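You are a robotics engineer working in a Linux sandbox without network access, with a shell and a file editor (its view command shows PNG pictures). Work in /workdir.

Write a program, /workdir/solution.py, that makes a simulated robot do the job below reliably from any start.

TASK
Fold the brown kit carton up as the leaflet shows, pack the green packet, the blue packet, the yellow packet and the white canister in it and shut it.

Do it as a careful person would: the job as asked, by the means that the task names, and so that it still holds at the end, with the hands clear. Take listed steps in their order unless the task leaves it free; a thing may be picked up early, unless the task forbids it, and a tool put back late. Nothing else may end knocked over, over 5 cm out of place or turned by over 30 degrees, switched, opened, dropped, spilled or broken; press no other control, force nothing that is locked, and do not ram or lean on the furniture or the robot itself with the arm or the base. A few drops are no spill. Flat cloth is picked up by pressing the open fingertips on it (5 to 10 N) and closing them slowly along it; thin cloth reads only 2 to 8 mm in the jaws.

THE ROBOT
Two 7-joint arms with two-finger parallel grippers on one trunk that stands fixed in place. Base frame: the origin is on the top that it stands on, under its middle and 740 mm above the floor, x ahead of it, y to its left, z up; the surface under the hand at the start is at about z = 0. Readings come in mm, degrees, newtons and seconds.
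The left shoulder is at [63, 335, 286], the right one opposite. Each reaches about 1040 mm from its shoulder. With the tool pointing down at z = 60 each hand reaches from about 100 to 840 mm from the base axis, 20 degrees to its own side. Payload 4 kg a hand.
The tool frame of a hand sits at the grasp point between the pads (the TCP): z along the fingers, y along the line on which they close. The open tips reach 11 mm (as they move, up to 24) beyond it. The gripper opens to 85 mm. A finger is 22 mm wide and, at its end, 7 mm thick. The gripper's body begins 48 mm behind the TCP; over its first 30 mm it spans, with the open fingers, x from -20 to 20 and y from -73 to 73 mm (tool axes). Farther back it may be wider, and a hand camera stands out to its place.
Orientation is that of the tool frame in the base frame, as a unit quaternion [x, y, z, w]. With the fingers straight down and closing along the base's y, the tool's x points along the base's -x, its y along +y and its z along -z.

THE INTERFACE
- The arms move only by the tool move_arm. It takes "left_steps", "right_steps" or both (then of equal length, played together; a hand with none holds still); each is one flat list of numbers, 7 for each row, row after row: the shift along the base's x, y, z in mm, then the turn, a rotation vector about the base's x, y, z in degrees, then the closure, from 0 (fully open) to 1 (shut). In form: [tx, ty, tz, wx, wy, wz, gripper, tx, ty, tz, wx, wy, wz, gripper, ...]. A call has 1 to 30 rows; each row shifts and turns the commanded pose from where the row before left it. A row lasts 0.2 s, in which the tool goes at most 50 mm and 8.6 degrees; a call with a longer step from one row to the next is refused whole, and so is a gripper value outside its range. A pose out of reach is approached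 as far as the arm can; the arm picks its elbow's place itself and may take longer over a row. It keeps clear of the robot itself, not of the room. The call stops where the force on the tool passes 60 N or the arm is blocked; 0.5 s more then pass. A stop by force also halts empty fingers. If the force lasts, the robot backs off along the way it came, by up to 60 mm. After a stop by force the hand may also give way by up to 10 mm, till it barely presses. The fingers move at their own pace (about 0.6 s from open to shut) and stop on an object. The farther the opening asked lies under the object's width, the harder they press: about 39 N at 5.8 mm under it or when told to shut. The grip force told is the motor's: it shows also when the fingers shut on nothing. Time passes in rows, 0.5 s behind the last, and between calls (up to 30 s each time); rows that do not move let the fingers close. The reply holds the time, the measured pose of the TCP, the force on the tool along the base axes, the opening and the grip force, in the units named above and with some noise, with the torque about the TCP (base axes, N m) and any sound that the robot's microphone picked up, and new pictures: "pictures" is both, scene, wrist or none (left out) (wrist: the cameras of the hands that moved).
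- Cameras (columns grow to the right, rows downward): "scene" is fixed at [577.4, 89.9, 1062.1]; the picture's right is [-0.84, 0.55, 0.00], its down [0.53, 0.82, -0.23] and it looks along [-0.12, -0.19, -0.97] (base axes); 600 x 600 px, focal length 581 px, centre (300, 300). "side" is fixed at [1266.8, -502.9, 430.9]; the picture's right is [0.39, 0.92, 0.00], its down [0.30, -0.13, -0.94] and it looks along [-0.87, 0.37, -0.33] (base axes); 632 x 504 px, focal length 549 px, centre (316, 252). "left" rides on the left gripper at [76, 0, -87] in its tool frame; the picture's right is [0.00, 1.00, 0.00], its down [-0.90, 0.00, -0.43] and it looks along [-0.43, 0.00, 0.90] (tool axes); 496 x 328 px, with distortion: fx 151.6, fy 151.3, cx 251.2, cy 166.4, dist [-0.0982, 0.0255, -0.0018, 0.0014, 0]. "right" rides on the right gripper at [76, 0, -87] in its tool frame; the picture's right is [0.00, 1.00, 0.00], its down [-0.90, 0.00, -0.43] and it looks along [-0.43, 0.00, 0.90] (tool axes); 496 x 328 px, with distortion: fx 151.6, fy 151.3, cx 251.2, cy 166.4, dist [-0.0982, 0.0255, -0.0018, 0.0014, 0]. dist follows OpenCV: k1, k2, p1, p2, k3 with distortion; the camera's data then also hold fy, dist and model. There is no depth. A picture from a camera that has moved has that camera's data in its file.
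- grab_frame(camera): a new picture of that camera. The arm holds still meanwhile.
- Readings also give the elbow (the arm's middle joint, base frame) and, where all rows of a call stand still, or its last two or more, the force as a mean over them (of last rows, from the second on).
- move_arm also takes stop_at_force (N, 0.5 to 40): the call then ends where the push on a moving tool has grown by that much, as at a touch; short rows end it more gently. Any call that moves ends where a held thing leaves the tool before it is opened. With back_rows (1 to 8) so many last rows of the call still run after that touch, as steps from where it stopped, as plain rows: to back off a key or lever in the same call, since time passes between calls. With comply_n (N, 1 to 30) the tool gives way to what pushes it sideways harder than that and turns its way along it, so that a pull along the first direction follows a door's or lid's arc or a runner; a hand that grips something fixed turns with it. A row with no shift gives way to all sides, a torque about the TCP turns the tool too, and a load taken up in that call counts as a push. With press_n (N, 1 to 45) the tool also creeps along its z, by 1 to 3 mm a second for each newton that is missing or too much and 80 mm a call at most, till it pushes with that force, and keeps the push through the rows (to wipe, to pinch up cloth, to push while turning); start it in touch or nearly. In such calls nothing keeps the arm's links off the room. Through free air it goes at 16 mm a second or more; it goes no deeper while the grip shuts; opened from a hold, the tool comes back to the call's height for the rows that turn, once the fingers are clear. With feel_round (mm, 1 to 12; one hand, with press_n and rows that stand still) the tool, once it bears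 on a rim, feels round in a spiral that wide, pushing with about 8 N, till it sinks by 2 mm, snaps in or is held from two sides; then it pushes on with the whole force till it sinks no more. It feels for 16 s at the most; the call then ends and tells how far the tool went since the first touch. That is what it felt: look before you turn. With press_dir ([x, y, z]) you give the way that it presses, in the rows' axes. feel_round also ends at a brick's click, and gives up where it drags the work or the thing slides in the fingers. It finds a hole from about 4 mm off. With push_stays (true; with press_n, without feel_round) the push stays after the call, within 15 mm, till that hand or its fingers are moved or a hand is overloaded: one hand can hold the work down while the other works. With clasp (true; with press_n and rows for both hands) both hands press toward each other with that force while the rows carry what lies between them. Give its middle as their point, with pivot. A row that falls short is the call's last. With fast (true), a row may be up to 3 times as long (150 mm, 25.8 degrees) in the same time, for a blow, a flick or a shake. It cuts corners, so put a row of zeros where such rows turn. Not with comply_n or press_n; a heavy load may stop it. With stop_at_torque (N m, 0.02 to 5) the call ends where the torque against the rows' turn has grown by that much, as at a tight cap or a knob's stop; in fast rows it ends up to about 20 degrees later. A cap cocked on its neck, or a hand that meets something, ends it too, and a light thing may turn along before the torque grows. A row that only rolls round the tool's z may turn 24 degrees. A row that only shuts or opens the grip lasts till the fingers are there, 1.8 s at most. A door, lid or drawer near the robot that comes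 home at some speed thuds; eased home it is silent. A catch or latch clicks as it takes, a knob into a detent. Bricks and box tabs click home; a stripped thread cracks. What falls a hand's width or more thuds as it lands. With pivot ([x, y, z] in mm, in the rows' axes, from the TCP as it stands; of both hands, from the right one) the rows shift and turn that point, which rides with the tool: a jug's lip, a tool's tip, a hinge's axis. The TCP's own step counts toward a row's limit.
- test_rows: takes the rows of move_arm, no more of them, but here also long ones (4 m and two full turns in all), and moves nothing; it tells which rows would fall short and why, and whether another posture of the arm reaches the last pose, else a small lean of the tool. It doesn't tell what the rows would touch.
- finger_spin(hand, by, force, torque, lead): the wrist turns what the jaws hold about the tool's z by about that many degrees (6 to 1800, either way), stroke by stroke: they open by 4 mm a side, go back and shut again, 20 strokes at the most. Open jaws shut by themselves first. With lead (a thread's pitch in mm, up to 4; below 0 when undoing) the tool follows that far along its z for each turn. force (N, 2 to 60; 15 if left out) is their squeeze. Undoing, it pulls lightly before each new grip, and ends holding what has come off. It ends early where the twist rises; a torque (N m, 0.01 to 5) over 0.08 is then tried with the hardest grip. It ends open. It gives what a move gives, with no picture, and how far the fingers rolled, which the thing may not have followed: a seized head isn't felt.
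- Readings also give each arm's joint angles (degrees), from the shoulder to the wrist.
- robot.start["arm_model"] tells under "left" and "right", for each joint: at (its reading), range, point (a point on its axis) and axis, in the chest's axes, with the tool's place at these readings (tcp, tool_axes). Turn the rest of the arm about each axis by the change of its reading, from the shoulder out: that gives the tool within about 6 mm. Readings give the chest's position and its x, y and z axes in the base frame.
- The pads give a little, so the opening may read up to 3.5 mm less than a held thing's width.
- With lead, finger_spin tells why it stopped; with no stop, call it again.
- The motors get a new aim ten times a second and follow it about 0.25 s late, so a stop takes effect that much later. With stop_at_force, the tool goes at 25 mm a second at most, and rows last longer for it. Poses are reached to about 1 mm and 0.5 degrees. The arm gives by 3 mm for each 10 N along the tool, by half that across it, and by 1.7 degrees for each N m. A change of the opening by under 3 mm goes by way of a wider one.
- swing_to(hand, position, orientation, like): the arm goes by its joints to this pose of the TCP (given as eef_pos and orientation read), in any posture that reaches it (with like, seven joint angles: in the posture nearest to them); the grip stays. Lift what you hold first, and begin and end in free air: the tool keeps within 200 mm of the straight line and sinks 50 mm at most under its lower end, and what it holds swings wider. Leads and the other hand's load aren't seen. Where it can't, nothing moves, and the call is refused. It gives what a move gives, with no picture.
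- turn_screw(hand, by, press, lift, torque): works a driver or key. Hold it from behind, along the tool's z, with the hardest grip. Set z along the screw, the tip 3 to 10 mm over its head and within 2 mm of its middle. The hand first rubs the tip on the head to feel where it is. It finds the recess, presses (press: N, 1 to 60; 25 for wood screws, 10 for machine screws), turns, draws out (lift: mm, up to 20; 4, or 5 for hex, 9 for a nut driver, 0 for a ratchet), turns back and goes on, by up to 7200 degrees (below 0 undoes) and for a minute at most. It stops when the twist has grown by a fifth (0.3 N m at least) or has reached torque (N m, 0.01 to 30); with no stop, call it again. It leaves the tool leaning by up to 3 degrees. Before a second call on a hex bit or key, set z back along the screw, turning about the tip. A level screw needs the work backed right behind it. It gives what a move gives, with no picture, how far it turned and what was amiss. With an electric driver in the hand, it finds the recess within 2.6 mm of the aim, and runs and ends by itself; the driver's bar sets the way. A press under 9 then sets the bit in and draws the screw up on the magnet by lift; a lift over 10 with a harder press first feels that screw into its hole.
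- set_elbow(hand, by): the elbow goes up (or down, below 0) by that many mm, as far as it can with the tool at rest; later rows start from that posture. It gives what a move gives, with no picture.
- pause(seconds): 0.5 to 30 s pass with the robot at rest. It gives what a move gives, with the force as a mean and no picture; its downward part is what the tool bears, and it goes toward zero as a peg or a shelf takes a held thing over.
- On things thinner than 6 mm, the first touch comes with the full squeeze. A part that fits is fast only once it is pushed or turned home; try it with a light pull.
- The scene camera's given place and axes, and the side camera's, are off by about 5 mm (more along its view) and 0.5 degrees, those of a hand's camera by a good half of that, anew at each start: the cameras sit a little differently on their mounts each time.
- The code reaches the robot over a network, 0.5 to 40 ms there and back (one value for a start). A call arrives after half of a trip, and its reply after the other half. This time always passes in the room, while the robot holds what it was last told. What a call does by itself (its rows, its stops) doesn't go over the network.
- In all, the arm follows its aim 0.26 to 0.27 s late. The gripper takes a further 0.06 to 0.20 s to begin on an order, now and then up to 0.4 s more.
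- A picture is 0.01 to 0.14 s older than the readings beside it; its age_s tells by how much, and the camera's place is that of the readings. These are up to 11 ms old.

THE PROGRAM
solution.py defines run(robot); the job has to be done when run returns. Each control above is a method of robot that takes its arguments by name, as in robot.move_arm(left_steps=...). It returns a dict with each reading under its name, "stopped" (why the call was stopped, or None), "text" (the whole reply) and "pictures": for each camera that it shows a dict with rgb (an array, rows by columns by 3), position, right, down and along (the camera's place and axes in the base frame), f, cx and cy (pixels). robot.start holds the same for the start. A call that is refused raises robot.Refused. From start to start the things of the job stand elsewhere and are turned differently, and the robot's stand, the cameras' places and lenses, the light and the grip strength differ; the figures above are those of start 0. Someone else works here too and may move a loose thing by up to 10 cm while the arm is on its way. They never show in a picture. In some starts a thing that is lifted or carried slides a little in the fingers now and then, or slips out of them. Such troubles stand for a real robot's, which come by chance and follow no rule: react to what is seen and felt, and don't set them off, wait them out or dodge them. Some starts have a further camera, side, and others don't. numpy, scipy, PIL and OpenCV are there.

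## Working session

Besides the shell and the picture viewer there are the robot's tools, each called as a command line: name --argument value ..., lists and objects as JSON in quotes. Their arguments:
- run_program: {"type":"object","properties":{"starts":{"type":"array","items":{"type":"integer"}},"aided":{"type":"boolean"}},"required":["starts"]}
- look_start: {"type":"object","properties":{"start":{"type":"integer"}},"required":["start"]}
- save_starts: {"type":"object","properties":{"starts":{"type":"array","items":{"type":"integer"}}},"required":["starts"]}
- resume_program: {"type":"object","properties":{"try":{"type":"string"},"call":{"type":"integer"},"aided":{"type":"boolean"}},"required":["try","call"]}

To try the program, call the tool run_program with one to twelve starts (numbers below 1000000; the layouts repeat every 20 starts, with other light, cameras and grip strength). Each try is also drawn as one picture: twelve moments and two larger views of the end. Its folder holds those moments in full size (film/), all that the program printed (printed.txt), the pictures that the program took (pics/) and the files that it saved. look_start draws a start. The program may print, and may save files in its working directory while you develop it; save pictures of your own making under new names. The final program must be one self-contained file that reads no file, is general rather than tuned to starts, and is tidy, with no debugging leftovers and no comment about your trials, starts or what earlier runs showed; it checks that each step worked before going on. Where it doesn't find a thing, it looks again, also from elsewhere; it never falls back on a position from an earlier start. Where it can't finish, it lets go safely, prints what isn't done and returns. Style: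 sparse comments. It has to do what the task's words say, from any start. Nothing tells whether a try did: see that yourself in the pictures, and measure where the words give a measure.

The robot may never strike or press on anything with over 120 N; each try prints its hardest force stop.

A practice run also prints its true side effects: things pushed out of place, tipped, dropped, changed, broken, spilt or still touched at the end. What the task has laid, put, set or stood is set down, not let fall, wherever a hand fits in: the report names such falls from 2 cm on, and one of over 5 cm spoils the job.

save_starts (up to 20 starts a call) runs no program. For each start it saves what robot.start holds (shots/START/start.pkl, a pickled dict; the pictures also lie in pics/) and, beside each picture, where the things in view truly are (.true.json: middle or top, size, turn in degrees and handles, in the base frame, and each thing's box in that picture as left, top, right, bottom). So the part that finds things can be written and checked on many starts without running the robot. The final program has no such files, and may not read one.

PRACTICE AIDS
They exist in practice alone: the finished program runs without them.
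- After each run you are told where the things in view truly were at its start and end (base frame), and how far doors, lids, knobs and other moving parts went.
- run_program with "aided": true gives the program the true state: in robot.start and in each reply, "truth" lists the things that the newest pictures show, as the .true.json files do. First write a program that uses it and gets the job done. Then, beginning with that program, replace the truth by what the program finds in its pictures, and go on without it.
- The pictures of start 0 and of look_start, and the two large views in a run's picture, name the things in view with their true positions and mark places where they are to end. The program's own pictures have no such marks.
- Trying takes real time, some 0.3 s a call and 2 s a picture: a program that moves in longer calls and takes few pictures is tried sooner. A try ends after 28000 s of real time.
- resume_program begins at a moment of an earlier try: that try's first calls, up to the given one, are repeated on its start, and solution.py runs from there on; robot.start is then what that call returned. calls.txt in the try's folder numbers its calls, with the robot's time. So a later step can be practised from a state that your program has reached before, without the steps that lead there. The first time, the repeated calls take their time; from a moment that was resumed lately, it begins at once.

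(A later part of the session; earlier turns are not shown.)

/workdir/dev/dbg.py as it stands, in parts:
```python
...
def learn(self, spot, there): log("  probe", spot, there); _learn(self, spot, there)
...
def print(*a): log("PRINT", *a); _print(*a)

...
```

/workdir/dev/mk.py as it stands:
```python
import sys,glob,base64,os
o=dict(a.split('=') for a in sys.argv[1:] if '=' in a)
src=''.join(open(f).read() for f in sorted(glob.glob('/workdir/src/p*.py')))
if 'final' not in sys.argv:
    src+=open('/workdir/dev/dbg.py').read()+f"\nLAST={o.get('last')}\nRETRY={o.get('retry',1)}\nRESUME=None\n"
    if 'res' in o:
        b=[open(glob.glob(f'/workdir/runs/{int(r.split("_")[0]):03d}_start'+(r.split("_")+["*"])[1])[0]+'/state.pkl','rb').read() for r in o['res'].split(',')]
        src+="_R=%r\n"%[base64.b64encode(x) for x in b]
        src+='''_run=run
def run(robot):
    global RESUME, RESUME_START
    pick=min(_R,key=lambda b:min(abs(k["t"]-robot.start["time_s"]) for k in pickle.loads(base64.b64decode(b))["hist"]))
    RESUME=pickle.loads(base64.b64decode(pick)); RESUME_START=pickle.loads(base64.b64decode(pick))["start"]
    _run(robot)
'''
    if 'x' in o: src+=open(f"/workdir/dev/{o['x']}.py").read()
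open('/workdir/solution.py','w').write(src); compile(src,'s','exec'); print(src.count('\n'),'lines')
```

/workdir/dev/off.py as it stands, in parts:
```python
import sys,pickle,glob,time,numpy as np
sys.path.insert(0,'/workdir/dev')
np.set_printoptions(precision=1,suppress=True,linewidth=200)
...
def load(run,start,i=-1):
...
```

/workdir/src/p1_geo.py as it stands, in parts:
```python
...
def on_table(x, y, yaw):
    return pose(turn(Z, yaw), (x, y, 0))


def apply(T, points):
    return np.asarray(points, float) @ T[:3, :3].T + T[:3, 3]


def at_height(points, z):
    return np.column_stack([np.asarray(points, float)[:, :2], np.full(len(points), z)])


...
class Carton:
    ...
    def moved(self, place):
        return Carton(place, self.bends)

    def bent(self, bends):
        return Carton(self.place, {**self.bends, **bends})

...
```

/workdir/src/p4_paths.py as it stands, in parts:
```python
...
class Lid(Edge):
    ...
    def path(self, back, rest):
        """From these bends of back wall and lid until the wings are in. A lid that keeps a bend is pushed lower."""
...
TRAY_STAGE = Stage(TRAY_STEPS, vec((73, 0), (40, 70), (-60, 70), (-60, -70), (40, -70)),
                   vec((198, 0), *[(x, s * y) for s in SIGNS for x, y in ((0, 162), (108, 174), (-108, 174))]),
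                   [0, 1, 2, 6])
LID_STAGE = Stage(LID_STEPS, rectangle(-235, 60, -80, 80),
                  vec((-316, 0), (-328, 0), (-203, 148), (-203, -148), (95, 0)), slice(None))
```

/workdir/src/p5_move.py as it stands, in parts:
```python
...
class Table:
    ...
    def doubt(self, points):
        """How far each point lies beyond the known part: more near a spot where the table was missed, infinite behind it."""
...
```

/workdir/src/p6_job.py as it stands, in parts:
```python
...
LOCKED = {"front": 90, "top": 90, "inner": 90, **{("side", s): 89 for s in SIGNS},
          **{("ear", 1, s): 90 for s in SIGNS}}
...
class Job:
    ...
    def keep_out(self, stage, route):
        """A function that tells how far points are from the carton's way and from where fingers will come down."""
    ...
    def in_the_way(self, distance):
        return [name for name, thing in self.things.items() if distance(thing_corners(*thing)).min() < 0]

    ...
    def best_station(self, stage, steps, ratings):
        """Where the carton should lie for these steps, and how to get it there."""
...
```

```bash
cd /workdir; cat > tmp/t5.py <<'E'
import sys; sys.path.insert(0,'/workdir/dev')
from off import *
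from multiprocessing import Pool
def edge(st):
    L=st%20
    if L in (3,4,9,17): e={3:487,4:510,9:552,17:500}[L]; return lambda p:p[0]<e
    if L in (10,11): return lambda p:p[0]<628
    e={1:630,6:610,7:630,13:600,15:600,16:600,19:600}.get(L,640); return lambda p:p[0]+p[1]<e
def one(a):
    run,st=a; j=load(run,st,1); on=edge(st); out=[]
    for stage in (TRAY_STAGE,LID_STAGE)[:int(sys.argv[1])]:
        R={}; t=time.time(); n=0
        try:
            while True:
                p,w=j.best_station(stage,list(stage.steps),R); pts=apply(on_table(*p),at_height(stage.support,0))
                while 0<j.table.doubt(pts).max()<np.inf:
                    s=pts[j.table.doubt(pts).argmax(),:2]; j.table.learn(s,on(s)); n+=1
                if j.table.doubt(pts).max()==0: break
            sc={k[0]:round(v) for k,v in R.items() if k[1:]==tuple(p)}
            out+=[p,'score',min(sc.values()),min(sc,key=sc.get),'inner',sc.get('inner'),'probes',n,'way',len(w[0]),[n[0] for n in j.in_the_way(j.keep_out(stage,w[0]))],'%.0fs'%(time.time()-t)]
            j.carton=j.carton.moved(p).bent(LOCKED); j.set=LOCKED
        except GiveUp as e: out+=[e,n]; break
    print(st,*out,flush=True)
with Pool(2) as P: P.map(one,[(57,s) for s in (202,204,205,214,300,301,303,306,307,310,317,318)]+[(55,s) for s in (208,209,211,212,213,215,216,219)],1)
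E
OMP_NUM_THREADS=1 timeout 570 python3 tmp/t5.py 1
```

```text
202 [ 410.  -100.    58.1] score 24 inner inner 24 probes 0 way 5 ['g', 'b'] 1s
204 [410.   60.  329.1] score 16 ('side', -1) inner 23 probes 4 way 10 ['y', 'w'] 3s
205 [480.   20.   34.7] score 19 ('side', 1) inner 22 probes 1 way 5 ['b', 'w'] 1s
214 [515.  -20.   46.1] score 24 ('side', 1) inner 24 probes 1 way 8 ['g', 'b'] 1s
300 [445.  -60.   28.9] score 18 inner inner 18 probes 0 way 4 ['g'] 1s
301 [480.  -60.   58.5] score 24 inner inner 24 probes 1 way 10 ['g', 'b'] 2s
306 [410.  -20.   18.7] score 19 ('side', 1) inner 23 probes 1 way 5 ['g'] 1s
303 [410.  -60.  331.4] score 4 ('side', -1) inner 27 probes 6 way 10 ['y', 'w'] 4s
310 [ 515.  -140.   174.5] score 26 ('ear', 1, 1) inner 26 probes 2 way 9 ['w'] 1s
307 [410.   20.    8.7] score 13 ('ear', -1, 1) inner 17 probes 1 way 5 [] 1s
318 [ 445.  -100.    38.9] score 21 inner inner 21 probes 0 way 4 ['g', 'b'] 1s
317 [ 410.  -260.     2.6] score 7 ('ear', -1, -1) inner 23 probes 5 way 6 [] 2s
208 [375.  -60.   63.8] score 23 inner inner 23 probes 0 way 3 ['b'] 1s
211 [ 480.  -100.   183.7] score 24 ('ear', 1, 1) inner 26 probes 2 way 9 ['w'] 1s
209 [445.  20. 324.] score 15 ('side', -1) inner 26 probes 3 way 10 ['y', 'w'] 3s
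212 [410.  -20.   14.3] score 18 inner inner 18 probes 0 way 4 ['g'] 1s
215 [410.  -60.   24.1] score 19 ('side', 1) inner 21 probes 1 way 6 ['g', 'b'] 1s
213 [ 410.  -100.    47.9] score 22 inner inner 22 probes 2 way 6 ['g', 'b'] 1s
216 [410. -20.   9.] score 12 inner inner 12 probes 2 way 5 ['y'] 1s
219 [410.   20.    8.7] score 13 ('ear', -1, 1) inner 17 probes 1 way 6 ['g'] 2s
```

```bash
cd /workdir; grep -n "presses((-36" src/p4_paths.py; python3 dev/mk.py; ls runs | tail -3
```

```text
246:    "inner": Step(presses((-36, 0), -X), [Lock(flip) for flip in SIGNS]),
2041 lines
057_start310
057_start317
057_start318
```

run_program --starts '[202,204,205,214,300,301,303,306,307,310,317,318]' --aided true

```text
start 202: the program ran to its end; ended at 1152 s after 689 calls; force stops 0; side effects: none; picture: runs/058_start202/film.png
truly, at the start (base frame, mm): brown kit carton middle [309.0, -87.0, 2.0], turned 148.0 degrees; green packet middle [452.0, -313.0, 9.0], turned -57.0 degrees; brown kit carton inside top [309.0, -89.0, 3.0], turned 148.0 degrees; blue packet middle [507.0, -225.0, 9.0], turned 122.0 degrees; yellow packet middle [103.0, -10.0, 9.0], turned 89.0 degrees; white canister middle [46.0, 105.0, 9.0], turned 161.0 degrees; carton leaflet middle [411.0, -635.0, 133.0], turned 141.0 degrees; brown kit carton left front ear middle [459.0, -66.0, 2.0], turned to -0.0 degrees (shut 90.0, open 0.0); brown kit carton left back ear middle [357.0, -230.0, 2.0], turned to 0.0 degrees (shut 90.0, open 0.0); brown kit carton left lid wing middle [298.0, -305.0, 2.0], turned to 0.0 degrees (shut 90.0, open 0.0); brown kit carton inner wall middle [390.0, 41.0, 2.0], turned to -0.0 degrees (shut 90.0, open 0.0); brown kit carton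 wall top middle [375.0, 18.0, 2.0], turned to -0.0 degrees (shut 90.0, open 0.0); brown kit carton front wall middle [360.0, -6.0, 2.0], turned to -0.0 degrees (shut 90.0, open 0.0); brown kit carton left side middle [408.0, -149.0, 2.0], turned to 0.0 degrees (shut 90.0, open 0.0); brown kit carton right front ear middle [263.0, 57.0, 2.0], turned to -0.0 degrees (shut 90.0, open 0.0)
truly, at the end (base frame, mm): brown kit carton inside top [304.0, -226.0, 3.0], turned -30.0 degrees; carton leaflet middle [411.0, -635.0, 133.0], turned 141.0 degrees; brown kit carton wall top middle [269.0, -287.0, 51.0], turned to 85.7 degrees (shut 90.0, open 0.0); brown kit carton front wall middle [267.0, -289.0, 26.0], turned to 89.4 degrees (shut 90.0, open 0.0); brown kit carton inner wall middle [271.0, -283.0, 27.0], turned to 93.5 degrees (shut 90.0, open 0.0); brown kit carton right side middle [383.0, -272.0, 26.0], turned to 89.3 degrees (shut 90.0, open 0.0)
truly, parts that move: brown kit carton left front ear turns from 90 (shut) to 0 (open) degrees: -0 at the start, -10.9 to 152.2 on the way, 89.6 at the end; brown kit carton left back ear turns from 90 (shut) to 0 (open) degrees: 0 at the start, -10.8 to 158.5 on the way, 89.4 at the end; brown kit carton left lid wing turns from 90 (shut) to 0 (open) degrees: 0 at the start, 0 to 145.9 on the way, 87.8 at the end; brown kit carton inner wall turns from 90 (shut) to 0 (open) degrees: -0 at the start, -0.8 to 108.4 on the way, 93.5 at the end; brown kit carton wall top turns from 90 (shut) to 0 (open) degrees: -0 at the start, -0 to 97.1 on the way, 85.7 at the end; brown kit carton front wall turns from 90 (shut) to 0 (open) degrees: -0 at the start, -0 to 92.1 on the way, 89.4 at the end; brown kit carton left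 side turns from 90 (shut) to 0 (open) degrees: 0 at the start, 0 to 139.8 on the way, 88.9 at the end; brown kit carton right front ear turns from 90 (shut) to 0 (open) degrees: -0 at the start, -16.3 to 151.9 on the way, 89.6 at the end
Setback: the jaws did not get the yellow packet alone
END call 689 real 1601 fr=89 to=86 in=94 ba=87 li=93 fl=86 s+=89 w+=88 e++=90 e-+=89 s-=89 w-=88 e+-=90 e--=89

start 204: the program ran to its end; ended at 1149 s after 640 calls; force stops 0; side effects: none; picture: runs/058_start204/film.png
truly, at the start (base frame, mm): brown kit carton middle [237.0, -229.0, 2.0], turned 59.0 degrees; green packet middle [311.0, -458.0, 9.0], turned -121.0 degrees; brown kit carton inside top [236.0, -228.0, 3.0], turned 59.0 degrees; blue packet middle [176.0, -436.0, 9.0], turned -70.0 degrees; yellow packet middle [297.0, -19.0, 9.0], turned 155.0 degrees; white canister middle [273.0, 42.0, 9.0], turned 87.0 degrees; brown kit carton right side middle [297.0, -130.0, 2.0], turned to 0.0 degrees (shut 90.0, open 0.0); brown kit carton right front ear middle [380.0, -180.0, 2.0], turned to -0.0 degrees (shut 90.0, open 0.0); brown kit carton right back ear middle [215.0, -81.0, 2.0], turned to 0.0 degrees (shut 90.0, open 0.0); brown kit carton front wall middle [320.0, -279.0, 2.0], turned to -0.0 degrees (shut 90.0, open 0.0); brown kit carton wall top middle [344.0, -293.0, 2.0], turned to -0.0 degrees (shut 90.0, open 0.0); brown kit carton inner wall middle [367.0, -307.0, 2.0], turned to -0.0 degrees (shut 90.0, open 0.0); brown kit carton back wall middle [154.0, -180.0, 2.0], turned to -0.0 degrees (shut 90.0, open 0.0); brown kit carton right lid wing middle [128.0, -41.0, 2.0], turned to 0.0 degrees (shut 90.0, open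 0.0); brown kit carton left front ear middle [261.0, -379.0, 2.0], turned to -0.0 degrees (shut 90.0, open 0.0); brown kit carton lid middle [76.0, -133.0, 2.0], turned to -0.0 degrees (shut 90.0, open 0.0)
truly, at the end (base frame, mm): brown kit carton middle [274.0, -300.0, 2.0], turned -30.0 degrees; green packet middle [314.0, -288.0, 12.0], turned -120.0 degrees; brown kit carton inside top [274.0, -299.0, 3.0], turned -30.0 degrees; blue packet middle [176.0, -436.0, 9.0], turned -70.0 degrees; yellow packet middle [223.0, -528.0, 9.0], turned 154.0 degrees; white canister middle [147.0, -577.0, 9.0], turned 87.0 degrees; carton leaflet middle [-34.0, -657.0, 133.0], turned 100.0 degrees
truly, parts that move: brown kit carton right side turns from 90 (shut) to 0 (open) degrees: 0 at the start, 0 to 140.6 on the way, 88.8 at the end; brown kit carton right front ear turns from 90 (shut) to 0 (open) degrees: -0 at the start, -12.6 to 152.3 on the way, 89.6 at the end; brown kit carton right back ear turns from 90 (shut) to 0 (open) degrees: 0 at the start, -12.6 to 152.5 on the way, 87.6 at the end; brown kit carton front wall turns from 90 (shut) to 0 (open) degrees: -0 at the start, -0 to 91.8 on the way, 89.5 at the end; brown kit carton wall top turns from 90 (shut) to 0 (open) degrees: -0 at the start, -0 to 98.2 on the way, 80.6 at the end; brown kit carton inner wall turns from 90 (shut) to 0 (open) degrees: -0 at the start, -0.7 to 109.4 on the way, 98.5 at the end; brown kit carton back wall turns from 90 (shut) to 0 (open) degrees: -0 at the start, -0.2 to 65.8 on the way, 29.3 at the end; brown kit carton right lid wing turns from 90 (shut) to 0 (open) degrees: 0 at the start, 0 to 149.3 on the way, 87 at the end
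Setback: the tabs did not click home
Setback: the blue packet cannot be gripped where it lies
Setback: the blue packet cannot be gripped where it lies
Setback: the blue packet cannot be gripped where it lies
Setback: the blue packet cannot be gripped where it lies
FAILED 14 packing the blue packet ['blue packet'] GiveUp('the blue packet cannot be gripped where it lies')

start 205: the program ran to its end; ended at 1297 s after 760 calls; force stops 0; side effects: none; picture: runs/058_start205/film.png
truly, at the start (base frame, mm): brown kit carton middle [388.0, -31.0, 2.0], turned 125.0 degrees; green packet middle [617.0, -205.0, 9.0], turned -68.0 degrees; brown kit carton inside top [387.0, -32.0, 3.0], turned 125.0 degrees; blue packet middle [517.0, -229.0, 9.0], turned 106.0 degrees; yellow packet middle [218.0, 76.0, 9.0], turned 153.0 degrees; white canister middle [260.0, 126.0, 9.0], turned 79.0 degrees; brown kit carton right front ear middle [402.0, 120.0, 2.0], turned to -0.0 degrees (shut 90.0, open 0.0); carton leaflet middle [493.0, -473.0, 133.0], turned 145.0 degrees; brown kit carton inner wall middle [513.0, 55.0, 2.0], turned to -0.0 degrees (shut 90.0, open 0.0); brown kit carton wall top middle [491.0, 39.0, 2.0], turned to -0.0 degrees (shut 90.0, open 0.0); brown kit carton front wall middle [468.0, 24.0, 2.0], turned to -0.0 degrees (shut 90.0, open 0.0); brown kit carton right side middle [322.0, 64.0, 2.0], turned to 0.0 degrees (shut 90.0, open 0.0); brown kit carton left back ear middle [376.0, -181.0, 2.0], turned to 0.0 degrees (shut 90.0, open 0.0); brown kit carton left side middle [455.0, -127.0, 2.0], turned to 0.0 degrees (shut 90.0, open 0.0); brown kit carton left front ear middle [535.0, -71.0, 2.0], turned to -0.0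 degrees (shut 90.0, open 0.0); brown kit carton left lid wing middle [292.0, -226.0, 2.0], turned to 0.0 degrees (shut 90.0, open 0.0)
truly, at the end (base frame, mm): brown kit carton middle [410.0, -148.0, 2.0], turned -14.0 degrees; carton leaflet middle [493.0, -473.0, 133.0], turned 145.0 degrees
truly, parts that move: brown kit carton right front ear turns from 90 (shut) to 0 (open) degrees: -0 at the start, -18 to 154.4 on the way, 89.6 at the end; brown kit carton inner wall turns from 90 (shut) to 0 (open) degrees: -0 at the start, -0.9 to 108.9 on the way, 98.5 at the end; brown kit carton wall top turns from 90 (shut) to 0 (open) degrees: -0 at the start, -0 to 97.3 on the way, 80.5 at the end; brown kit carton front wall turns from 90 (shut) to 0 (open) degrees: -0 at the start, -0 to 91.6 on the way, 89.5 at the end; brown kit carton right side turns from 90 (shut) to 0 (open) degrees: 0 at the start, 0 to 142.5 on the way, 89.3 at the end; brown kit carton left back ear turns from 90 (shut) to 0 (open) degrees: 0 at the start, -9.2 to 153.2 on the way, 89.4 at the end; brown kit carton left side turns from 90 (shut) to 0 (open) degrees: 0 at the start, 0 to 139 on the way, 88.8 at the end; brown kit carton left front ear turns from 90 (shut) to 0 (open) degrees: -0 at the start, -9.2 to 153.6 on the way, 89.6 at the end
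Setback: the yellow packet slipped out
END call 760 real 1704 fr=90 to=80 in=98 ba=88 li=93 fl=87 s+=89 w+=88 e++=90 e-+=89 s-=89 w-=88 e+-=90 e--=89

start 214: the program ran to its end; ended at 942 s after 587 calls; force stops 0; side effects: none; picture: runs/058_start214/film.png
truly, at the start (base frame, mm): brown kit carton middle [400.0, -47.0, 2.0], turned 136.0 degrees; green packet middle [517.0, -229.0, 9.0], turned -139.0 degrees; brown kit carton inside top [398.0, -48.0, 3.0], turned 136.0 degrees; blue packet middle [641.0, -100.0, 9.0], turned -75.0 degrees; yellow packet middle [206.0, 100.0, 9.0], turned -24.0 degrees; white canister middle [158.0, -12.0, 9.0], turned -52.0 degrees; carton leaflet middle [500.0, -474.0, 133.0], turned 147.0 degrees; brown kit carton left back ear middle [417.0, -197.0, 2.0], turned to 0.0 degrees (shut 90.0, open 0.0); brown kit carton left side middle [483.0, -128.0, 2.0], turned to 0.0 degrees (shut 90.0, open 0.0); brown kit carton left lid wing middle [344.0, -257.0, 2.0], turned to 0.0 degrees (shut 90.0, open 0.0); brown kit carton right front ear middle [384.0, 103.0, 2.0], turned to -0.0 degrees (shut 90.0, open 0.0); brown kit carton inner wall middle [505.0, 62.0, 2.0], turned to -0.0 degrees (shut 90.0, open 0.0); brown kit carton wall top middle [486.0, 42.0, 2.0], turned to -0.0 degrees (shut 90.0, open 0.0); brown kit carton front wall middle [466.0, 22.0, 2.0], turned to -0.0 degrees (shut 90.0, open 0.0); brown kit carton back wall middle [333.0, -117.0, 2.0], turned to -0.0 degrees (shut 90.0, open 0.0); brown kit carton left front ear middle [551.0, -57.0, 2.0], turned to -0.0 degrees (shut 90.0, open 0.0)
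truly, at the end (base frame, mm): brown kit carton middle [503.0, -25.0, 2.0], turned 136.0 degrees; green packet middle [601.0, -299.0, 9.0], turned -140.0 degrees; brown kit carton inside top [502.0, -26.0, 3.0], turned 136.0 degrees; blue packet middle [650.0, -225.0, 9.0], turned -76.0 degrees; yellow packet middle [206.0, 100.0, 9.0], turned -24.0 degrees; white canister middle [158.0, -12.0, 9.0], turned -52.0 degrees; carton leaflet middle [500.0, -474.0, 133.0], turned 147.0 degrees
truly, parts that move: brown kit carton left back ear turns from 90 (shut) to 0 (open) degrees: 0 at the start, -10.7 to 153.2 on the way, 88.1 at the end; brown kit carton left side turns from 90 (shut) to 0 (open) degrees: 0 at the start, 0 to 139.7 on the way, 83.4 at the end; brown kit carton left lid wing turns from 90 (shut) to 0 (open) degrees: 0 at the start, 0 to 0 on the way, 0 at the end; brown kit carton right front ear turns from 90 (shut) to 0 (open) degrees: -0 at the start, -13.4 to 152.4 on the way, 87.6 at the end; brown kit carton inner wall turns from 90 (shut) to 0 (open) degrees: -0 at the start, -0.8 to 117.7 on the way, 69.9 at the end; brown kit carton wall top turns from 90 (shut) to 0 (open) degrees: -0 at the start, -0.1 to 78.2 on the way, 43.3 at the end; brown kit carton front wall turns from 90 (shut) to 0 (open) degrees: -0 at the start, -0 to 91.7 on the way, 51.8 at the end; brown kit carton back wall turns from 90 (shut) to 0 (open) degrees: -0 at the start, -0 to 0.2 on the way, 0 at the end
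Setback: the tabs did not click home
Setback: the tabs did not click home
Setback: the tabs did not click home
Setback: the tabs did not click home
FAILED 8 locking the front wall [] GiveUp('the tabs did not click home')

start 300: the program ran to its end; ended at 853 s after 555 calls; force stops 0; side effects: none; picture: runs/058_start300/film.png
truly, at the start (base frame, mm): brown kit carton middle [366.0, -76.0, 2.0], turned 119.0 degrees; green packet middle [631.0, -161.0, 9.0], turned -58.0 degrees; brown kit carton inside top [365.0, -77.0, 3.0], turned 119.0 degrees; blue packet middle [534.0, -259.0, 9.0], turned -150.0 degrees; yellow packet middle [137.0, 8.0, 9.0], turned -48.0 degrees; white canister middle [191.0, 129.0, 9.0], turned -45.0 degrees; brown kit carton right front ear middle [396.0, 73.0, 2.0], turned to -0.0 degrees (shut 90.0, open 0.0); brown kit carton inner wall middle [499.0, -3.0, 2.0], turned to -0.0 degrees (shut 90.0, open 0.0); brown kit carton wall top middle [475.0, -16.0, 2.0], turned to -0.0 degrees (shut 90.0, open 0.0); brown kit carton front wall middle [451.0, -30.0, 2.0], turned to -0.0 degrees (shut 90.0, open 0.0); brown kit carton right side middle [310.0, 26.0, 2.0], turned to 0.0 degrees (shut 90.0, open 0.0); carton leaflet middle [444.0, -523.0, 133.0], turned 140.0 degrees; brown kit carton left side middle [422.0, -178.0, 2.0], turned to 0.0 degrees (shut 90.0, open 0.0); brown kit carton left back ear middle [338.0, -224.0, 2.0], turned to 0.0 degrees (shut 90.0, open 0.0); brown kit carton left front ear middle [508.0, -131.0, 2.0], turned to -0.0 degrees (shut 90.0, open 0.0); brown kit carton left lid wing middle [251.0, -260.0, 2.0], turned to 0.0 degrees (shut 90.0, open 0.0)
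truly, at the end (base frame, mm): brown kit carton middle [437.0, -61.0, 2.0], turned 120.0 degrees; green packet middle [624.0, -250.0, 9.0], turned -59.0 degrees; brown kit carton inside top [436.0, -62.0, 3.0], turned 120.0 degrees; blue packet middle [534.0, -259.0, 9.0], turned -150.0 degrees; yellow packet middle [137.0, 8.0, 9.0], turned -48.0 degrees; white canister middle [191.0, 129.0, 9.0], turned -45.0 degrees; carton leaflet middle [444.0, -523.0, 133.0], turned 140.0 degrees
truly, parts that move: brown kit carton right front ear turns from 90 (shut) to 0 (open) degrees: -0 at the start, -14.3 to 151.1 on the way, 89.6 at the end; brown kit carton inner wall turns from 90 (shut) to 0 (open) degrees: -0 at the start, -0.9 to 108.9 on the way, 97.3 at the end; brown kit carton wall top turns from 90 (shut) to 0 (open) degrees: -0 at the start, -0.1 to 97 on the way, 81.8 at the end; brown kit carton front wall turns from 90 (shut) to 0 (open) degrees: -0 at the start, -0 to 91.5 on the way, 89.5 at the end; brown kit carton right side turns from 90 (shut) to 0 (open) degrees: 0 at the start, 0 to 141.4 on the way, 88.8 at the end; brown kit carton left side turns from 90 (shut) to 0 (open) degrees: 0 at the start, 0 to 140.9 on the way, 88.8 at the end; brown kit carton left back ear turns from 90 (shut) to 0 (open) degrees: 0 at the start, -13.3 to 153.5 on the way, 88.5 at the end; brown kit carton left front ear turns from 90 (shut) to 0 (open) degrees: -0 at the start, -13.3 to 154.3 on the way, 89.6 at the end
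Setback: the tabs did not click home
Setback: the tabs did not click home
Setback: the tabs did not click home
Setback: the tabs did not click home
FAILED 8 locking the front wall [] GiveUp('the tabs did not click home')

start 301: the program ran to its end; ended at 1204 s after 721 calls; force stops 0; side effects: none; picture: runs/058_start301/film.png
truly, at the start (base frame, mm): brown kit carton middle [340.0, -9.0, 2.0], turned 149.0 degrees; green packet middle [499.0, -160.0, 9.0], turned 100.0 degrees; brown kit carton inside top [339.0, -10.0, 3.0], turned 149.0 degrees; blue packet middle [413.0, -251.0, 9.0], turned 84.0 degrees; yellow packet middle [169.0, 115.0, 9.0], turned 28.0 degrees; white canister middle [66.0, 56.0, 9.0], turned 82.0 degrees; brown kit carton inner wall middle [419.0, 121.0, 2.0], turned to -0.0 degrees (shut 90.0, open 0.0); brown kit carton wall top middle [405.0, 97.0, 2.0], turned to -0.0 degrees (shut 90.0, open 0.0); brown kit carton front wall middle [390.0, 74.0, 2.0], turned to -0.0 degrees (shut 90.0, open 0.0); brown kit carton left front ear middle [490.0, 14.0, 2.0], turned to -0.0 degrees (shut 90.0, open 0.0); brown kit carton left lid wing middle [331.0, -226.0, 2.0], turned to 0.0 degrees (shut 90.0, open 0.0); brown kit carton left back ear middle [389.0, -151.0, 2.0], turned to 0.0 degrees (shut 90.0, open 0.0); carton leaflet middle [424.0, -530.0, 133.0], turned 145.0 degrees; brown kit carton right front ear middle [292.0, 135.0, 2.0], turned to -0.0 degrees (shut 90.0, open 0.0); brown kit carton left side middle [439.0, -69.0, 2.0], turned to 0.0 degrees (shut 90.0, open 0.0); brown kit carton right side middle [241.0, 52.0, 2.0], turned to 0.0 degrees (shut 90.0, open 0.0)
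truly, at the end (base frame, mm): brown kit carton middle [338.0, -192.0, 2.0], turned -31.0 degrees; carton leaflet middle [424.0, -530.0, 133.0], turned 145.0 degrees; brown kit carton wall top middle [303.0, -251.0, 51.0], turned to 81.0 degrees (shut 90.0, open 0.0)
truly, parts that move: brown kit carton inner wall turns from 90 (shut) to 0 (open) degrees: -0 at the start, -0.8 to 109.2 on the way, 98.1 at the end; brown kit carton wall top turns from 90 (shut) to 0 (open) degrees: -0 at the start, -0.1 to 98.3 on the way, 81 at the end; brown kit carton front wall turns from 90 (shut) to 0 (open) degrees: -0 at the start, -0 to 91.6 on the way, 89.5 at the end; brown kit carton left front ear turns from 90 (shut) to 0 (open) degrees: -0 at the start, -9.2 to 152.9 on the way, 87.7 at the end; brown kit carton left lid wing turns from 90 (shut) to 0 (open) degrees: 0 at the start, 0 to 147.3 on the way, 87.7 at the end; brown kit carton left back ear turns from 90 (shut) to 0 (open) degrees: 0 at the start, -9.2 to 154.4 on the way, 89.5 at the end; brown kit carton right front ear turns from 90 (shut) to 0 (open) degrees: -0 at the start, -17.9 to 153.4 on the way, 89.6 at the end; brown kit carton left side turns from 90 (shut) to 0 (open) degrees: 0 at the start, 0 to 139 on the way, 88.8 at the end
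Setback: the tabs did not click home
END call 721 real 1651 fr=90 to=81 in=98 ba=87 li=93 fl=87 s+=89 w+=88 e++=90 e-+=90 s-=89 w-=88 e+-=88 e--=90

start 303: the program ran to its end; ended at 1104 s after 677 calls; force stops 0; side effects: none; picture: runs/058_start303/film.png
truly, at the start (base frame, mm): brown kit carton middle [258.0, -338.0, 2.0], turned 62.0 degrees; green packet middle [324.0, -636.0, 9.0], turned -26.0 degrees; brown kit carton inside top [257.0, -337.0, 3.0], turned 62.0 degrees; blue packet middle [168.0, -624.0, 9.0], turned 34.0 degrees; yellow packet middle [324.0, -75.0, 9.0], turned -64.0 degrees; white canister middle [308.0, -170.0, 9.0], turned -74.0 degrees; brown kit carton left front ear middle [289.0, -486.0, 2.0], turned to -0.0 degrees (shut 90.0, open 0.0); brown kit carton right side middle [314.0, -236.0, 2.0], turned to 0.0 degrees (shut 90.0, open 0.0); brown kit carton right back ear middle [229.0, -190.0, 2.0], turned to 0.0 degrees (shut 90.0, open 0.0); brown kit carton inner wall middle [392.0, -410.0, 2.0], turned to -0.0 degrees (shut 90.0, open 0.0); brown kit carton wall top middle [367.0, -397.0, 2.0], turned to -0.0 degrees (shut 90.0, open 0.0); brown kit carton right front ear middle [399.0, -282.0, 2.0], turned to -0.0 degrees (shut 90.0, open 0.0); brown kit carton front wall middle [343.0, -384.0, 2.0], turned to -0.0 degrees (shut 90.0, open 0.0); brown kit carton right lid wing middle [141.0, -154.0, 2.0], turned to 0.0 degrees (shut 90.0, open 0.0); brown kit carton left side middle [203.0, -440.0, 2.0], turned to 0.0 degrees (shut 90.0, open 0.0); brown kit carton back wall middle [174.0, -292.0, 2.0], turned to -0.0 degrees (shut 90.0, open 0.0)
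truly, at the end (base frame, mm): brown kit carton middle [412.0, 26.0, 2.0], turned 53.0 degrees; green packet middle [324.0, -636.0, 9.0], turned -26.0 degrees; brown kit carton inside top [411.0, 27.0, 3.0], turned 53.0 degrees; blue packet middle [168.0, -624.0, 9.0], turned 34.0 degrees; yellow packet middle [251.0, -299.0, 9.0], turned 76.0 degrees; white canister middle [200.0, -526.0, 9.0], turned -75.0 degrees; carton leaflet middle [-7.0, -706.0, 133.0], turned 93.0 degrees
truly, parts that move: brown kit carton left front ear turns from 90 (shut) to 0 (open) degrees: -0 at the start, -14.3 to 151.7 on the way, 89.6 at the end; brown kit carton right side turns from 90 (shut) to 0 (open) degrees: 0 at the start, 0 to 140.1 on the way, 88.6 at the end; brown kit carton right back ear turns from 90 (shut) to 0 (open) degrees: 0 at the start, -11.6 to 154.2 on the way, 88.6 at the end; brown kit carton inner wall turns from 90 (shut) to 0 (open) degrees: -0 at the start, -0.8 to 108.3 on the way, 102.3 at the end; brown kit carton wall top turns from 90 (shut) to 0 (open) degrees: -0 at the start, -0.1 to 81.6 on the way, 76.7 at the end; brown kit carton right front ear turns from 90 (shut) to 0 (open) degrees: -0 at the start, -11.6 to 152.2 on the way, 89.6 at the end; brown kit carton front wall turns from 90 (shut) to 0 (open) degrees: -0 at the start, -0 to 92.2 on the way, 89.6 at the end; brown kit carton right lid wing turns from 90 (shut) to 0 (open) degrees: 0 at the start, 0 to 0.1 on the way, 0.1 at the end
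Setback: the tabs did not click home
Setback: the tabs did not click home
Setback: the tabs did not click home
Setback: the tabs did not click home
FAILED 8 locking the front wall [] GiveUp('the tabs did not click home')

start 306: the program ran to its end; ended at 1138 s after 666 calls; force stops 0; side effects: none; picture: runs/058_start306/film.png
truly, at the start (base frame, mm): brown kit carton middle [297.0, 15.0, 2.0], turned 109.0 degrees; green packet middle [456.0, -156.0, 9.0], turned -123.0 degrees; brown kit carton inside top [296.0, 15.0, 3.0], turned 109.0 degrees; blue packet middle [533.0, -280.0, 9.0], turned -40.0 degrees; yellow packet middle [183.0, 273.0, 9.0], turned 96.0 degrees; white canister middle [53.0, 113.0, 9.0], turned -24.0 degrees; carton leaflet middle [406.0, -489.0, 133.0], turned 140.0 degrees; brown kit carton left front ear middle [427.0, -64.0, 2.0], turned to -0.0 degrees (shut 90.0, open 0.0); brown kit carton right front ear middle [352.0, 156.0, 2.0], turned to -0.0 degrees (shut 90.0, open 0.0); brown kit carton inner wall middle [441.0, 63.0, 2.0], turned to -0.0 degrees (shut 90.0, open 0.0); brown kit carton left side middle [334.0, -95.0, 2.0], turned to 0.0 degrees (shut 90.0, open 0.0); brown kit carton wall top middle [415.0, 55.0, 2.0], turned to -0.0 degrees (shut 90.0, open 0.0); brown kit carton front wall middle [388.0, 46.0, 2.0], turned to -0.0 degrees (shut 90.0, open 0.0); brown kit carton left back ear middle [243.0, -125.0, 2.0], turned to 0.0 degrees (shut 90.0, open 0.0); brown kit carton right side middle [260.0, 125.0, 2.0], turned to 0.0 degrees (shut 90.0, open 0.0)
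truly, at the end (base frame, mm): brown kit carton inside top [303.0, 147.0, 3.0], turned -137.0 degrees; carton leaflet middle [406.0, -489.0, 133.0], turned 140.0 degrees
truly, parts that move: brown kit carton left front ear turns from 90 (shut) to 0 (open) degrees: -0 at the start, -17.5 to 153.5 on the way, 89.6 at the end; brown kit carton right front ear turns from 90 (shut) to 0 (open) degrees: -0 at the start, -17.5 to 153.8 on the way, 89.6 at the end; brown kit carton inner wall turns from 90 (shut) to 0 (open) degrees: -0 at the start, -1.3 to 108.6 on the way, 96.2 at the end; brown kit carton left side turns from 90 (shut) to 0 (open) degrees: 0 at the start, 0 to 142.4 on the way, 89.3 at the end; brown kit carton wall top turns from 90 (shut) to 0 (open) degrees: -0 at the start, -0.4 to 98.5 on the way, 83 at the end; brown kit carton front wall turns from 90 (shut) to 0 (open) degrees: -0 at the start, -0 to 90.9 on the way, 89.4 at the end; brown kit carton left back ear turns from 90 (shut) to 0 (open) degrees: 0 at the start, -17.5 to 152.6 on the way, 89.5 at the end; brown kit carton right side turns from 90 (shut) to 0 (open) degrees: 0 at the start, 0 to 142.4 on the way, 88.9 at the end
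END call 666 real 1485 fr=89 to=83 in=96 ba=88 li=93 fl=86 s+=89 w+=87 e++=90 e-+=90 s-=89 w-=88 e+-=90 e--=90

start 307: the program ran to its end; ended at 1182 s after 686 calls; force stops 0; side effects: none; picture: runs/058_start307/film.png
truly, at the start (base frame, mm): brown kit carton middle [297.0, 30.0, 2.0], turned 99.0 degrees; green packet middle [519.0, -215.0, 9.0], turned 43.0 degrees; brown kit carton inside top [295.0, 29.0, 3.0], turned 99.0 degrees; blue packet middle [426.0, -195.0, 9.0], turned 167.0 degrees; yellow packet middle [24.0, 166.0, 9.0], turned -107.0 degrees; white canister middle [162.0, 194.0, 9.0], turned 119.0 degrees; brown kit carton left front ear middle [410.0, -70.0, 2.0], turned to -0.0 degrees (shut 90.0, open 0.0); brown kit carton left side middle [314.0, -85.0, 2.0], turned to 0.0 degrees (shut 90.0, open 0.0); brown kit carton inner wall middle [446.0, 52.0, 2.0], turned to -0.0 degrees (shut 90.0, open 0.0); brown kit carton right front ear middle [376.0, 159.0, 2.0], turned to -0.0 degrees (shut 90.0, open 0.0); brown kit carton wall top middle [419.0, 48.0, 2.0], turned to -0.0 degrees (shut 90.0, open 0.0); carton leaflet middle [393.0, -473.0, 133.0], turned 145.0 degrees; brown kit carton front wall middle [392.0, 44.0, 2.0], turned to -0.0 degrees (shut 90.0, open 0.0); brown kit carton right side middle [279.0, 144.0, 2.0], turned to 0.0 degrees (shut 90.0, open 0.0); brown kit carton left back ear middle [219.0, -100.0, 2.0], turned to 0.0 degrees (shut 90.0, open 0.0); brown kit carton right back ear middle [185.0, 130.0, 2.0], turned to 0.0 degrees (shut 90.0, open 0.0)
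truly, at the end (base frame, mm): brown kit carton inside top [305.0, 148.0, 3.0], turned -136.0 degrees; carton leaflet middle [393.0, -473.0, 133.0], turned 145.0 degrees
truly, parts that move: brown kit carton left front ear turns from 90 (shut) to 0 (open) degrees: -0 at the start, -20.5 to 154.1 on the way, 89.6 at the end; brown kit carton left side turns from 90 (shut) to 0 (open) degrees: 0 at the start, 0 to 143.5 on the way, 89.3 at the end; brown kit carton inner wall turns from 90 (shut) to 0 (open) degrees: -0 at the start, -1 to 111.1 on the way, 97.6 at the end; brown kit carton right front ear turns from 90 (shut) to 0 (open) degrees: -0 at the start, -13.6 to 153.5 on the way, 89.6 at the end; brown kit carton wall top turns from 90 (shut) to 0 (open) degrees: -0 at the start, -0.1 to 98.3 on the way, 81.5 at the end; brown kit carton front wall turns from 90 (shut) to 0 (open) degrees: -0 at the start, -0 to 91.4 on the way, 89.5 at the end; brown kit carton right side turns from 90 (shut) to 0 (open) degrees: 0 at the start, 0 to 141.1 on the way, 88.9 at the end; brown kit carton left back ear turns from 90 (shut) to 0 (open) degrees: 0 at the start, -20.5 to 152.2 on the way, 89.6 at the end
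Setback: the tabs did not click home
END call 686 real 1522 fr=90 to=82 in=98 ba=87 li=93 fl=87 s+=89 w+=88 e++=90 e-+=90 s-=89 w-=88 e+-=90 e--=90

start 310: the program ran to its end; ended at 1456 s after 833 calls; force stops 0; side effects: none; picture: runs/058_start310/film.png
truly, at the start (base frame, mm): brown kit carton middle [252.0, -12.0, 2.0], turned -96.0 degrees; green packet middle [184.0, 211.0, 9.0], turned -64.0 degrees; brown kit carton inside top [254.0, -12.0, 3.0], turned -96.0 degrees; blue packet middle [295.0, 233.0, 9.0], turned -148.0 degrees; yellow packet middle [165.0, -237.0, 9.0], turned -78.0 degrees; white canister middle [256.0, -218.0, 9.0], turned 127.0 degrees; brown kit carton left lid wing middle [452.0, 74.0, 2.0], turned to 0.0 degrees (shut 90.0, open 0.0); brown kit carton left back ear middle [359.0, 94.0, 2.0], turned to 0.0 degrees (shut 90.0, open 0.0); carton leaflet middle [488.0, 373.0, 133.0], turned -80.0 degrees; brown kit carton lid middle [439.0, -30.0, 2.0], turned to -0.0 degrees (shut 90.0, open 0.0); brown kit carton right lid wing middle [431.0, -136.0, 2.0], turned to 0.0 degrees (shut 90.0, open 0.0); brown kit carton left side middle [263.0, 103.0, 2.0], turned to 0.0 degrees (shut 90.0, open 0.0); brown kit carton back wall middle [348.0, -22.0, 2.0], turned to -0.0 degrees (shut 90.0, open 0.0); brown kit carton right back ear middle [336.0, -137.0, 2.0], turned to 0.0 degrees (shut 90.0, open 0.0); brown kit carton lid flap middle [525.0, -39.0, 2.0], turned to 0.0 degrees (shut 90.0, open 0.0); brown kit carton right side middle [241.0, -128.0, 2.0], turned to 0.0 degrees (shut 90.0, open 0.0)
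truly, at the end (base frame, mm): brown kit carton inside top [528.0, -16.0, 3.0], turned 166.0 degrees; carton leaflet middle [488.0, 373.0, 133.0], turned -80.0 degrees
truly, parts that move: brown kit carton left lid wing turns from 90 (shut) to 0 (open) degrees: 0 at the start, 0 to 150.8 on the way, 87.7 at the end; brown kit carton left back ear turns from 90 (shut) to 0 (open) degrees: 0 at the start, -10.9 to 154.9 on the way, 89.4 at the end; brown kit carton lid turns from 90 (shut) to 0 (open) degrees: -0 at the start, -2 to 92.6 on the way, 92.6 at the end; brown kit carton right lid wing turns from 90 (shut) to 0 (open) degrees: 0 at the start, 0 to 148.8 on the way, 87.7 at the end; brown kit carton left side turns from 90 (shut) to 0 (open) degrees: 0 at the start, 0 to 139.8 on the way, 89 at the end; brown kit carton back wall turns from 90 (shut) to 0 (open) degrees: -0 at the start, -0.1 to 90.5 on the way, 87.4 at the end; brown kit carton right back ear turns from 90 (shut) to 0 (open) degrees: 0 at the start, -11.1 to 152.8 on the way, 89.4 at the end; brown kit carton lid flap turns from 90 (shut) to 0 (open) degrees: 0 at the start, 0 to 100.8 on the way, 87 at the end
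Setback: the tabs did not click home
Setback: the yellow packet slipped out
END call 833 real 1919 fr=89 to=85 in=95 ba=87 li=93 fl=87 s+=89 w+=88 e++=90 e-+=89 s-=89 w-=88 e+-=90 e--=89

start 317: the program ran to its end; ended at 1026 s after 559 calls; force stops 0; side effects: none; picture: runs/058_start317/film.png
truly, at the start (base frame, mm): brown kit carton middle [269.0, -285.0, 2.0], turned 93.0 degrees; green packet middle [212.0, -477.0, 9.0], turned -148.0 degrees; brown kit carton inside top [267.0, -285.0, 3.0], turned 93.0 degrees; blue packet middle [299.0, -514.0, 9.0], turned 91.0 degrees; yellow packet middle [242.0, 63.0, 9.0], turned -104.0 degrees; white canister middle [232.0, -64.0, 9.0], turned -151.0 degrees; brown kit carton right front ear middle [361.0, -164.0, 2.0], turned to -0.0 degrees (shut 90.0, open 0.0); brown kit carton right side middle [264.0, -169.0, 2.0], turned to 0.0 degrees (shut 90.0, open 0.0); brown kit carton left front ear middle [372.0, -396.0, 2.0], turned to -0.0 degrees (shut 90.0, open 0.0); brown kit carton wall top middle [393.0, -279.0, 2.0], turned to -0.0 degrees (shut 90.0, open 0.0); brown kit carton front wall middle [365.0, -280.0, 2.0], turned to -0.0 degrees (shut 90.0, open 0.0); brown kit carton inner wall middle [420.0, -278.0, 2.0], turned to -0.0 degrees (shut 90.0, open 0.0); brown kit carton right back ear middle [168.0, -173.0, 2.0], turned to 0.0 degrees (shut 90.0, open 0.0); brown kit carton left side middle [274.0, -401.0, 2.0], turned to 0.0 degrees (shut 90.0, open 0.0); brown kit carton left back ear middle [179.0, -405.0, 2.0], turned to 0.0 degrees (shut 90.0, open 0.0); brown kit carton back wall middle [173.0, -289.0, 2.0], turned to -0.0 degrees (shut 90.0, open 0.0)
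truly, at the end (base frame, mm): brown kit carton middle [273.0, -300.0, 2.0], turned -29.0 degrees; green packet middle [175.0, -525.0, 9.0], turned -147.0 degrees; brown kit carton inside top [274.0, -299.0, 3.0], turned -29.0 degrees; blue packet middle [199.0, -626.0, 9.0], turned 92.0 degrees; yellow packet middle [242.0, 63.0, 9.0], turned -104.0 degrees; white canister middle [175.0, -100.0, 9.0], turned -151.0 degrees; brown kit carton wall top middle [240.0, -360.0, 51.0], turned to 81.2 degrees (shut 90.0, open 0.0); brown kit carton front wall middle [238.0, -363.0, 26.0], turned to 89.5 degrees (shut 90.0, open 0.0); brown kit carton inner wall middle [242.0, -356.0, 27.0], turned to 97.8 degrees (shut 90.0, open 0.0); brown kit carton right side middle [354.0, -345.0, 26.0], turned to 88.9 degrees (shut 90.0, open 0.0); brown kit carton right back ear middle [364.0, -271.0, 27.0], turned to 87.8 degrees (shut 90.0, open 0.0)
truly, parts that move: brown kit carton right front ear turns from 90 (shut) to 0 (open) degrees: -0 at the start, -14 to 152.5 on the way, 89.6 at the end; brown kit carton right side turns from 90 (shut) to 0 (open) degrees: 0 at the start, 0 to 141.3 on the way, 88.9 at the end; brown kit carton left front ear turns from 90 (shut) to 0 (open) degrees: -0 at the start, -14 to 151.9 on the way, 89.6 at the end; brown kit carton wall top turns from 90 (shut) to 0 (open) degrees: -0 at the start, -0.2 to 97.4 on the way, 81.2 at the end; brown kit carton front wall turns from 90 (shut) to 0 (open) degrees: -0 at the start, -0 to 91.5 on the way, 89.5 at the end; brown kit carton inner wall turns from 90 (shut) to 0 (open) degrees: -0 at the start, -0.7 to 109 on the way, 97.8 at the end; brown kit carton right back ear turns from 90 (shut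) to 0 (open) degrees: 0 at the start, -13.9 to 152.8 on the way, 87.8 at the end; brown kit carton left side turns from 90 (shut) to 0 (open) degrees: 0 at the start, 0 to 141.3 on the way, 88.9 at the end
Setback: the green packet cannot be gripped where it lies
Setback: the green packet cannot be gripped where it lies
Setback: the green packet cannot be gripped where it lies
Setback: the green packet cannot be gripped where it lies
FAILED 13 packing the green packet ['green packet'] GiveUp('the green packet cannot be gripped where it lies')

start 318: the program ran to its end; ended at 934 s after 573 calls; force stops 0; side effects: none; picture: runs/058_start318/film.png
truly, at the start (base frame, mm): brown kit carton middle [407.0, -48.0, 2.0], turned 129.0 degrees; green packet middle [557.0, -217.0, 9.0], turned 176.0 degrees; brown kit carton inside top [405.0, -49.0, 3.0], turned 129.0 degrees; blue packet middle [603.0, -136.0, 9.0], turned -126.0 degrees; yellow packet middle [189.0, 29.0, 9.0], turned -33.0 degrees; white canister middle [191.0, 183.0, 9.0], turned 89.0 degrees; brown kit carton right front ear middle [410.0, 104.0, 2.0], turned to -0.0 degrees (shut 90.0, open 0.0); brown kit carton wall top middle [503.0, 30.0, 2.0], turned to -0.0 degrees (shut 90.0, open 0.0); brown kit carton front wall middle [482.0, 13.0, 2.0], turned to -0.0 degrees (shut 90.0, open 0.0); brown kit carton inner wall middle [525.0, 48.0, 2.0], turned to -0.0 degrees (shut 90.0, open 0.0); brown kit carton right side middle [334.0, 43.0, 2.0], turned to 0.0 degrees (shut 90.0, open 0.0); brown kit carton left side middle [480.0, -138.0, 2.0], turned to 0.0 degrees (shut 90.0, open 0.0); brown kit carton left back ear middle [405.0, -198.0, 2.0], turned to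 0.0 degrees (shut 90.0, open 0.0); brown kit carton left front ear middle [555.0, -77.0, 2.0], turned to -0.0 degrees (shut 90.0, open 0.0); brown kit carton left lid wing middle [325.0, -249.0, 2.0], turned to 0.0 degrees (shut 90.0, open 0.0); brown kit carton right back ear middle [259.0, -17.0, 2.0], turned to 0.0 degrees (shut 90.0, open 0.0)
truly, at the end (base frame, mm): brown kit carton middle [462.0, -70.0, 2.0], turned 129.0 degrees; green packet middle [599.0, -300.0, 9.0], turned 175.0 degrees; brown kit carton inside top [461.0, -72.0, 3.0], turned 129.0 degrees; blue packet middle [525.0, -374.0, 9.0], turned -124.0 degrees; yellow packet middle [189.0, 29.0, 9.0], turned -33.0 degrees; white canister middle [191.0, 183.0, 9.0], turned 89.0 degrees; carton leaflet middle [439.0, -549.0, 133.0], turned 152.0 degrees
truly, parts that move: brown kit carton right front ear turns from 90 (shut) to 0 (open) degrees: -0 at the start, -22 to 152.9 on the way, 89.6 at the end; brown kit carton wall top turns from 90 (shut) to 0 (open) degrees: -0 at the start, -0 to 96.8 on the way, 77.1 at the end; brown kit carton front wall turns from 90 (shut) to 0 (open) degrees: -0 at the start, -0 to 91.3 on the way, 89.6 at the end; brown kit carton inner wall turns from 90 (shut) to 0 (open) degrees: -0 at the start, -0.9 to 109.5 on the way, 101.9 at the end; brown kit carton right side turns from 90 (shut) to 0 (open) degrees: 0 at the start, 0 to 144 on the way, 88.6 at the end; brown kit carton left side turns from 90 (shut) to 0 (open) degrees: 0 at the start, 0 to 139.9 on the way, 88.6 at the end; brown kit carton left back ear turns from 90 (shut) to 0 (open) degrees: 0 at the start, -11.2 to 154.3 on the way, 88.4 at the end; brown kit carton left front ear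 turns from 90 (shut) to 0 (open) degrees: -0 at the start, -11.2 to 153.7 on the way, 89.6 at the end
Setback: the tabs did not click home
Setback: the tabs did not click home
Setback: the tabs did not click home
Setback: the tabs did not click home
FAILED 8 locking the front wall [] GiveUp('the tabs did not click home')
```

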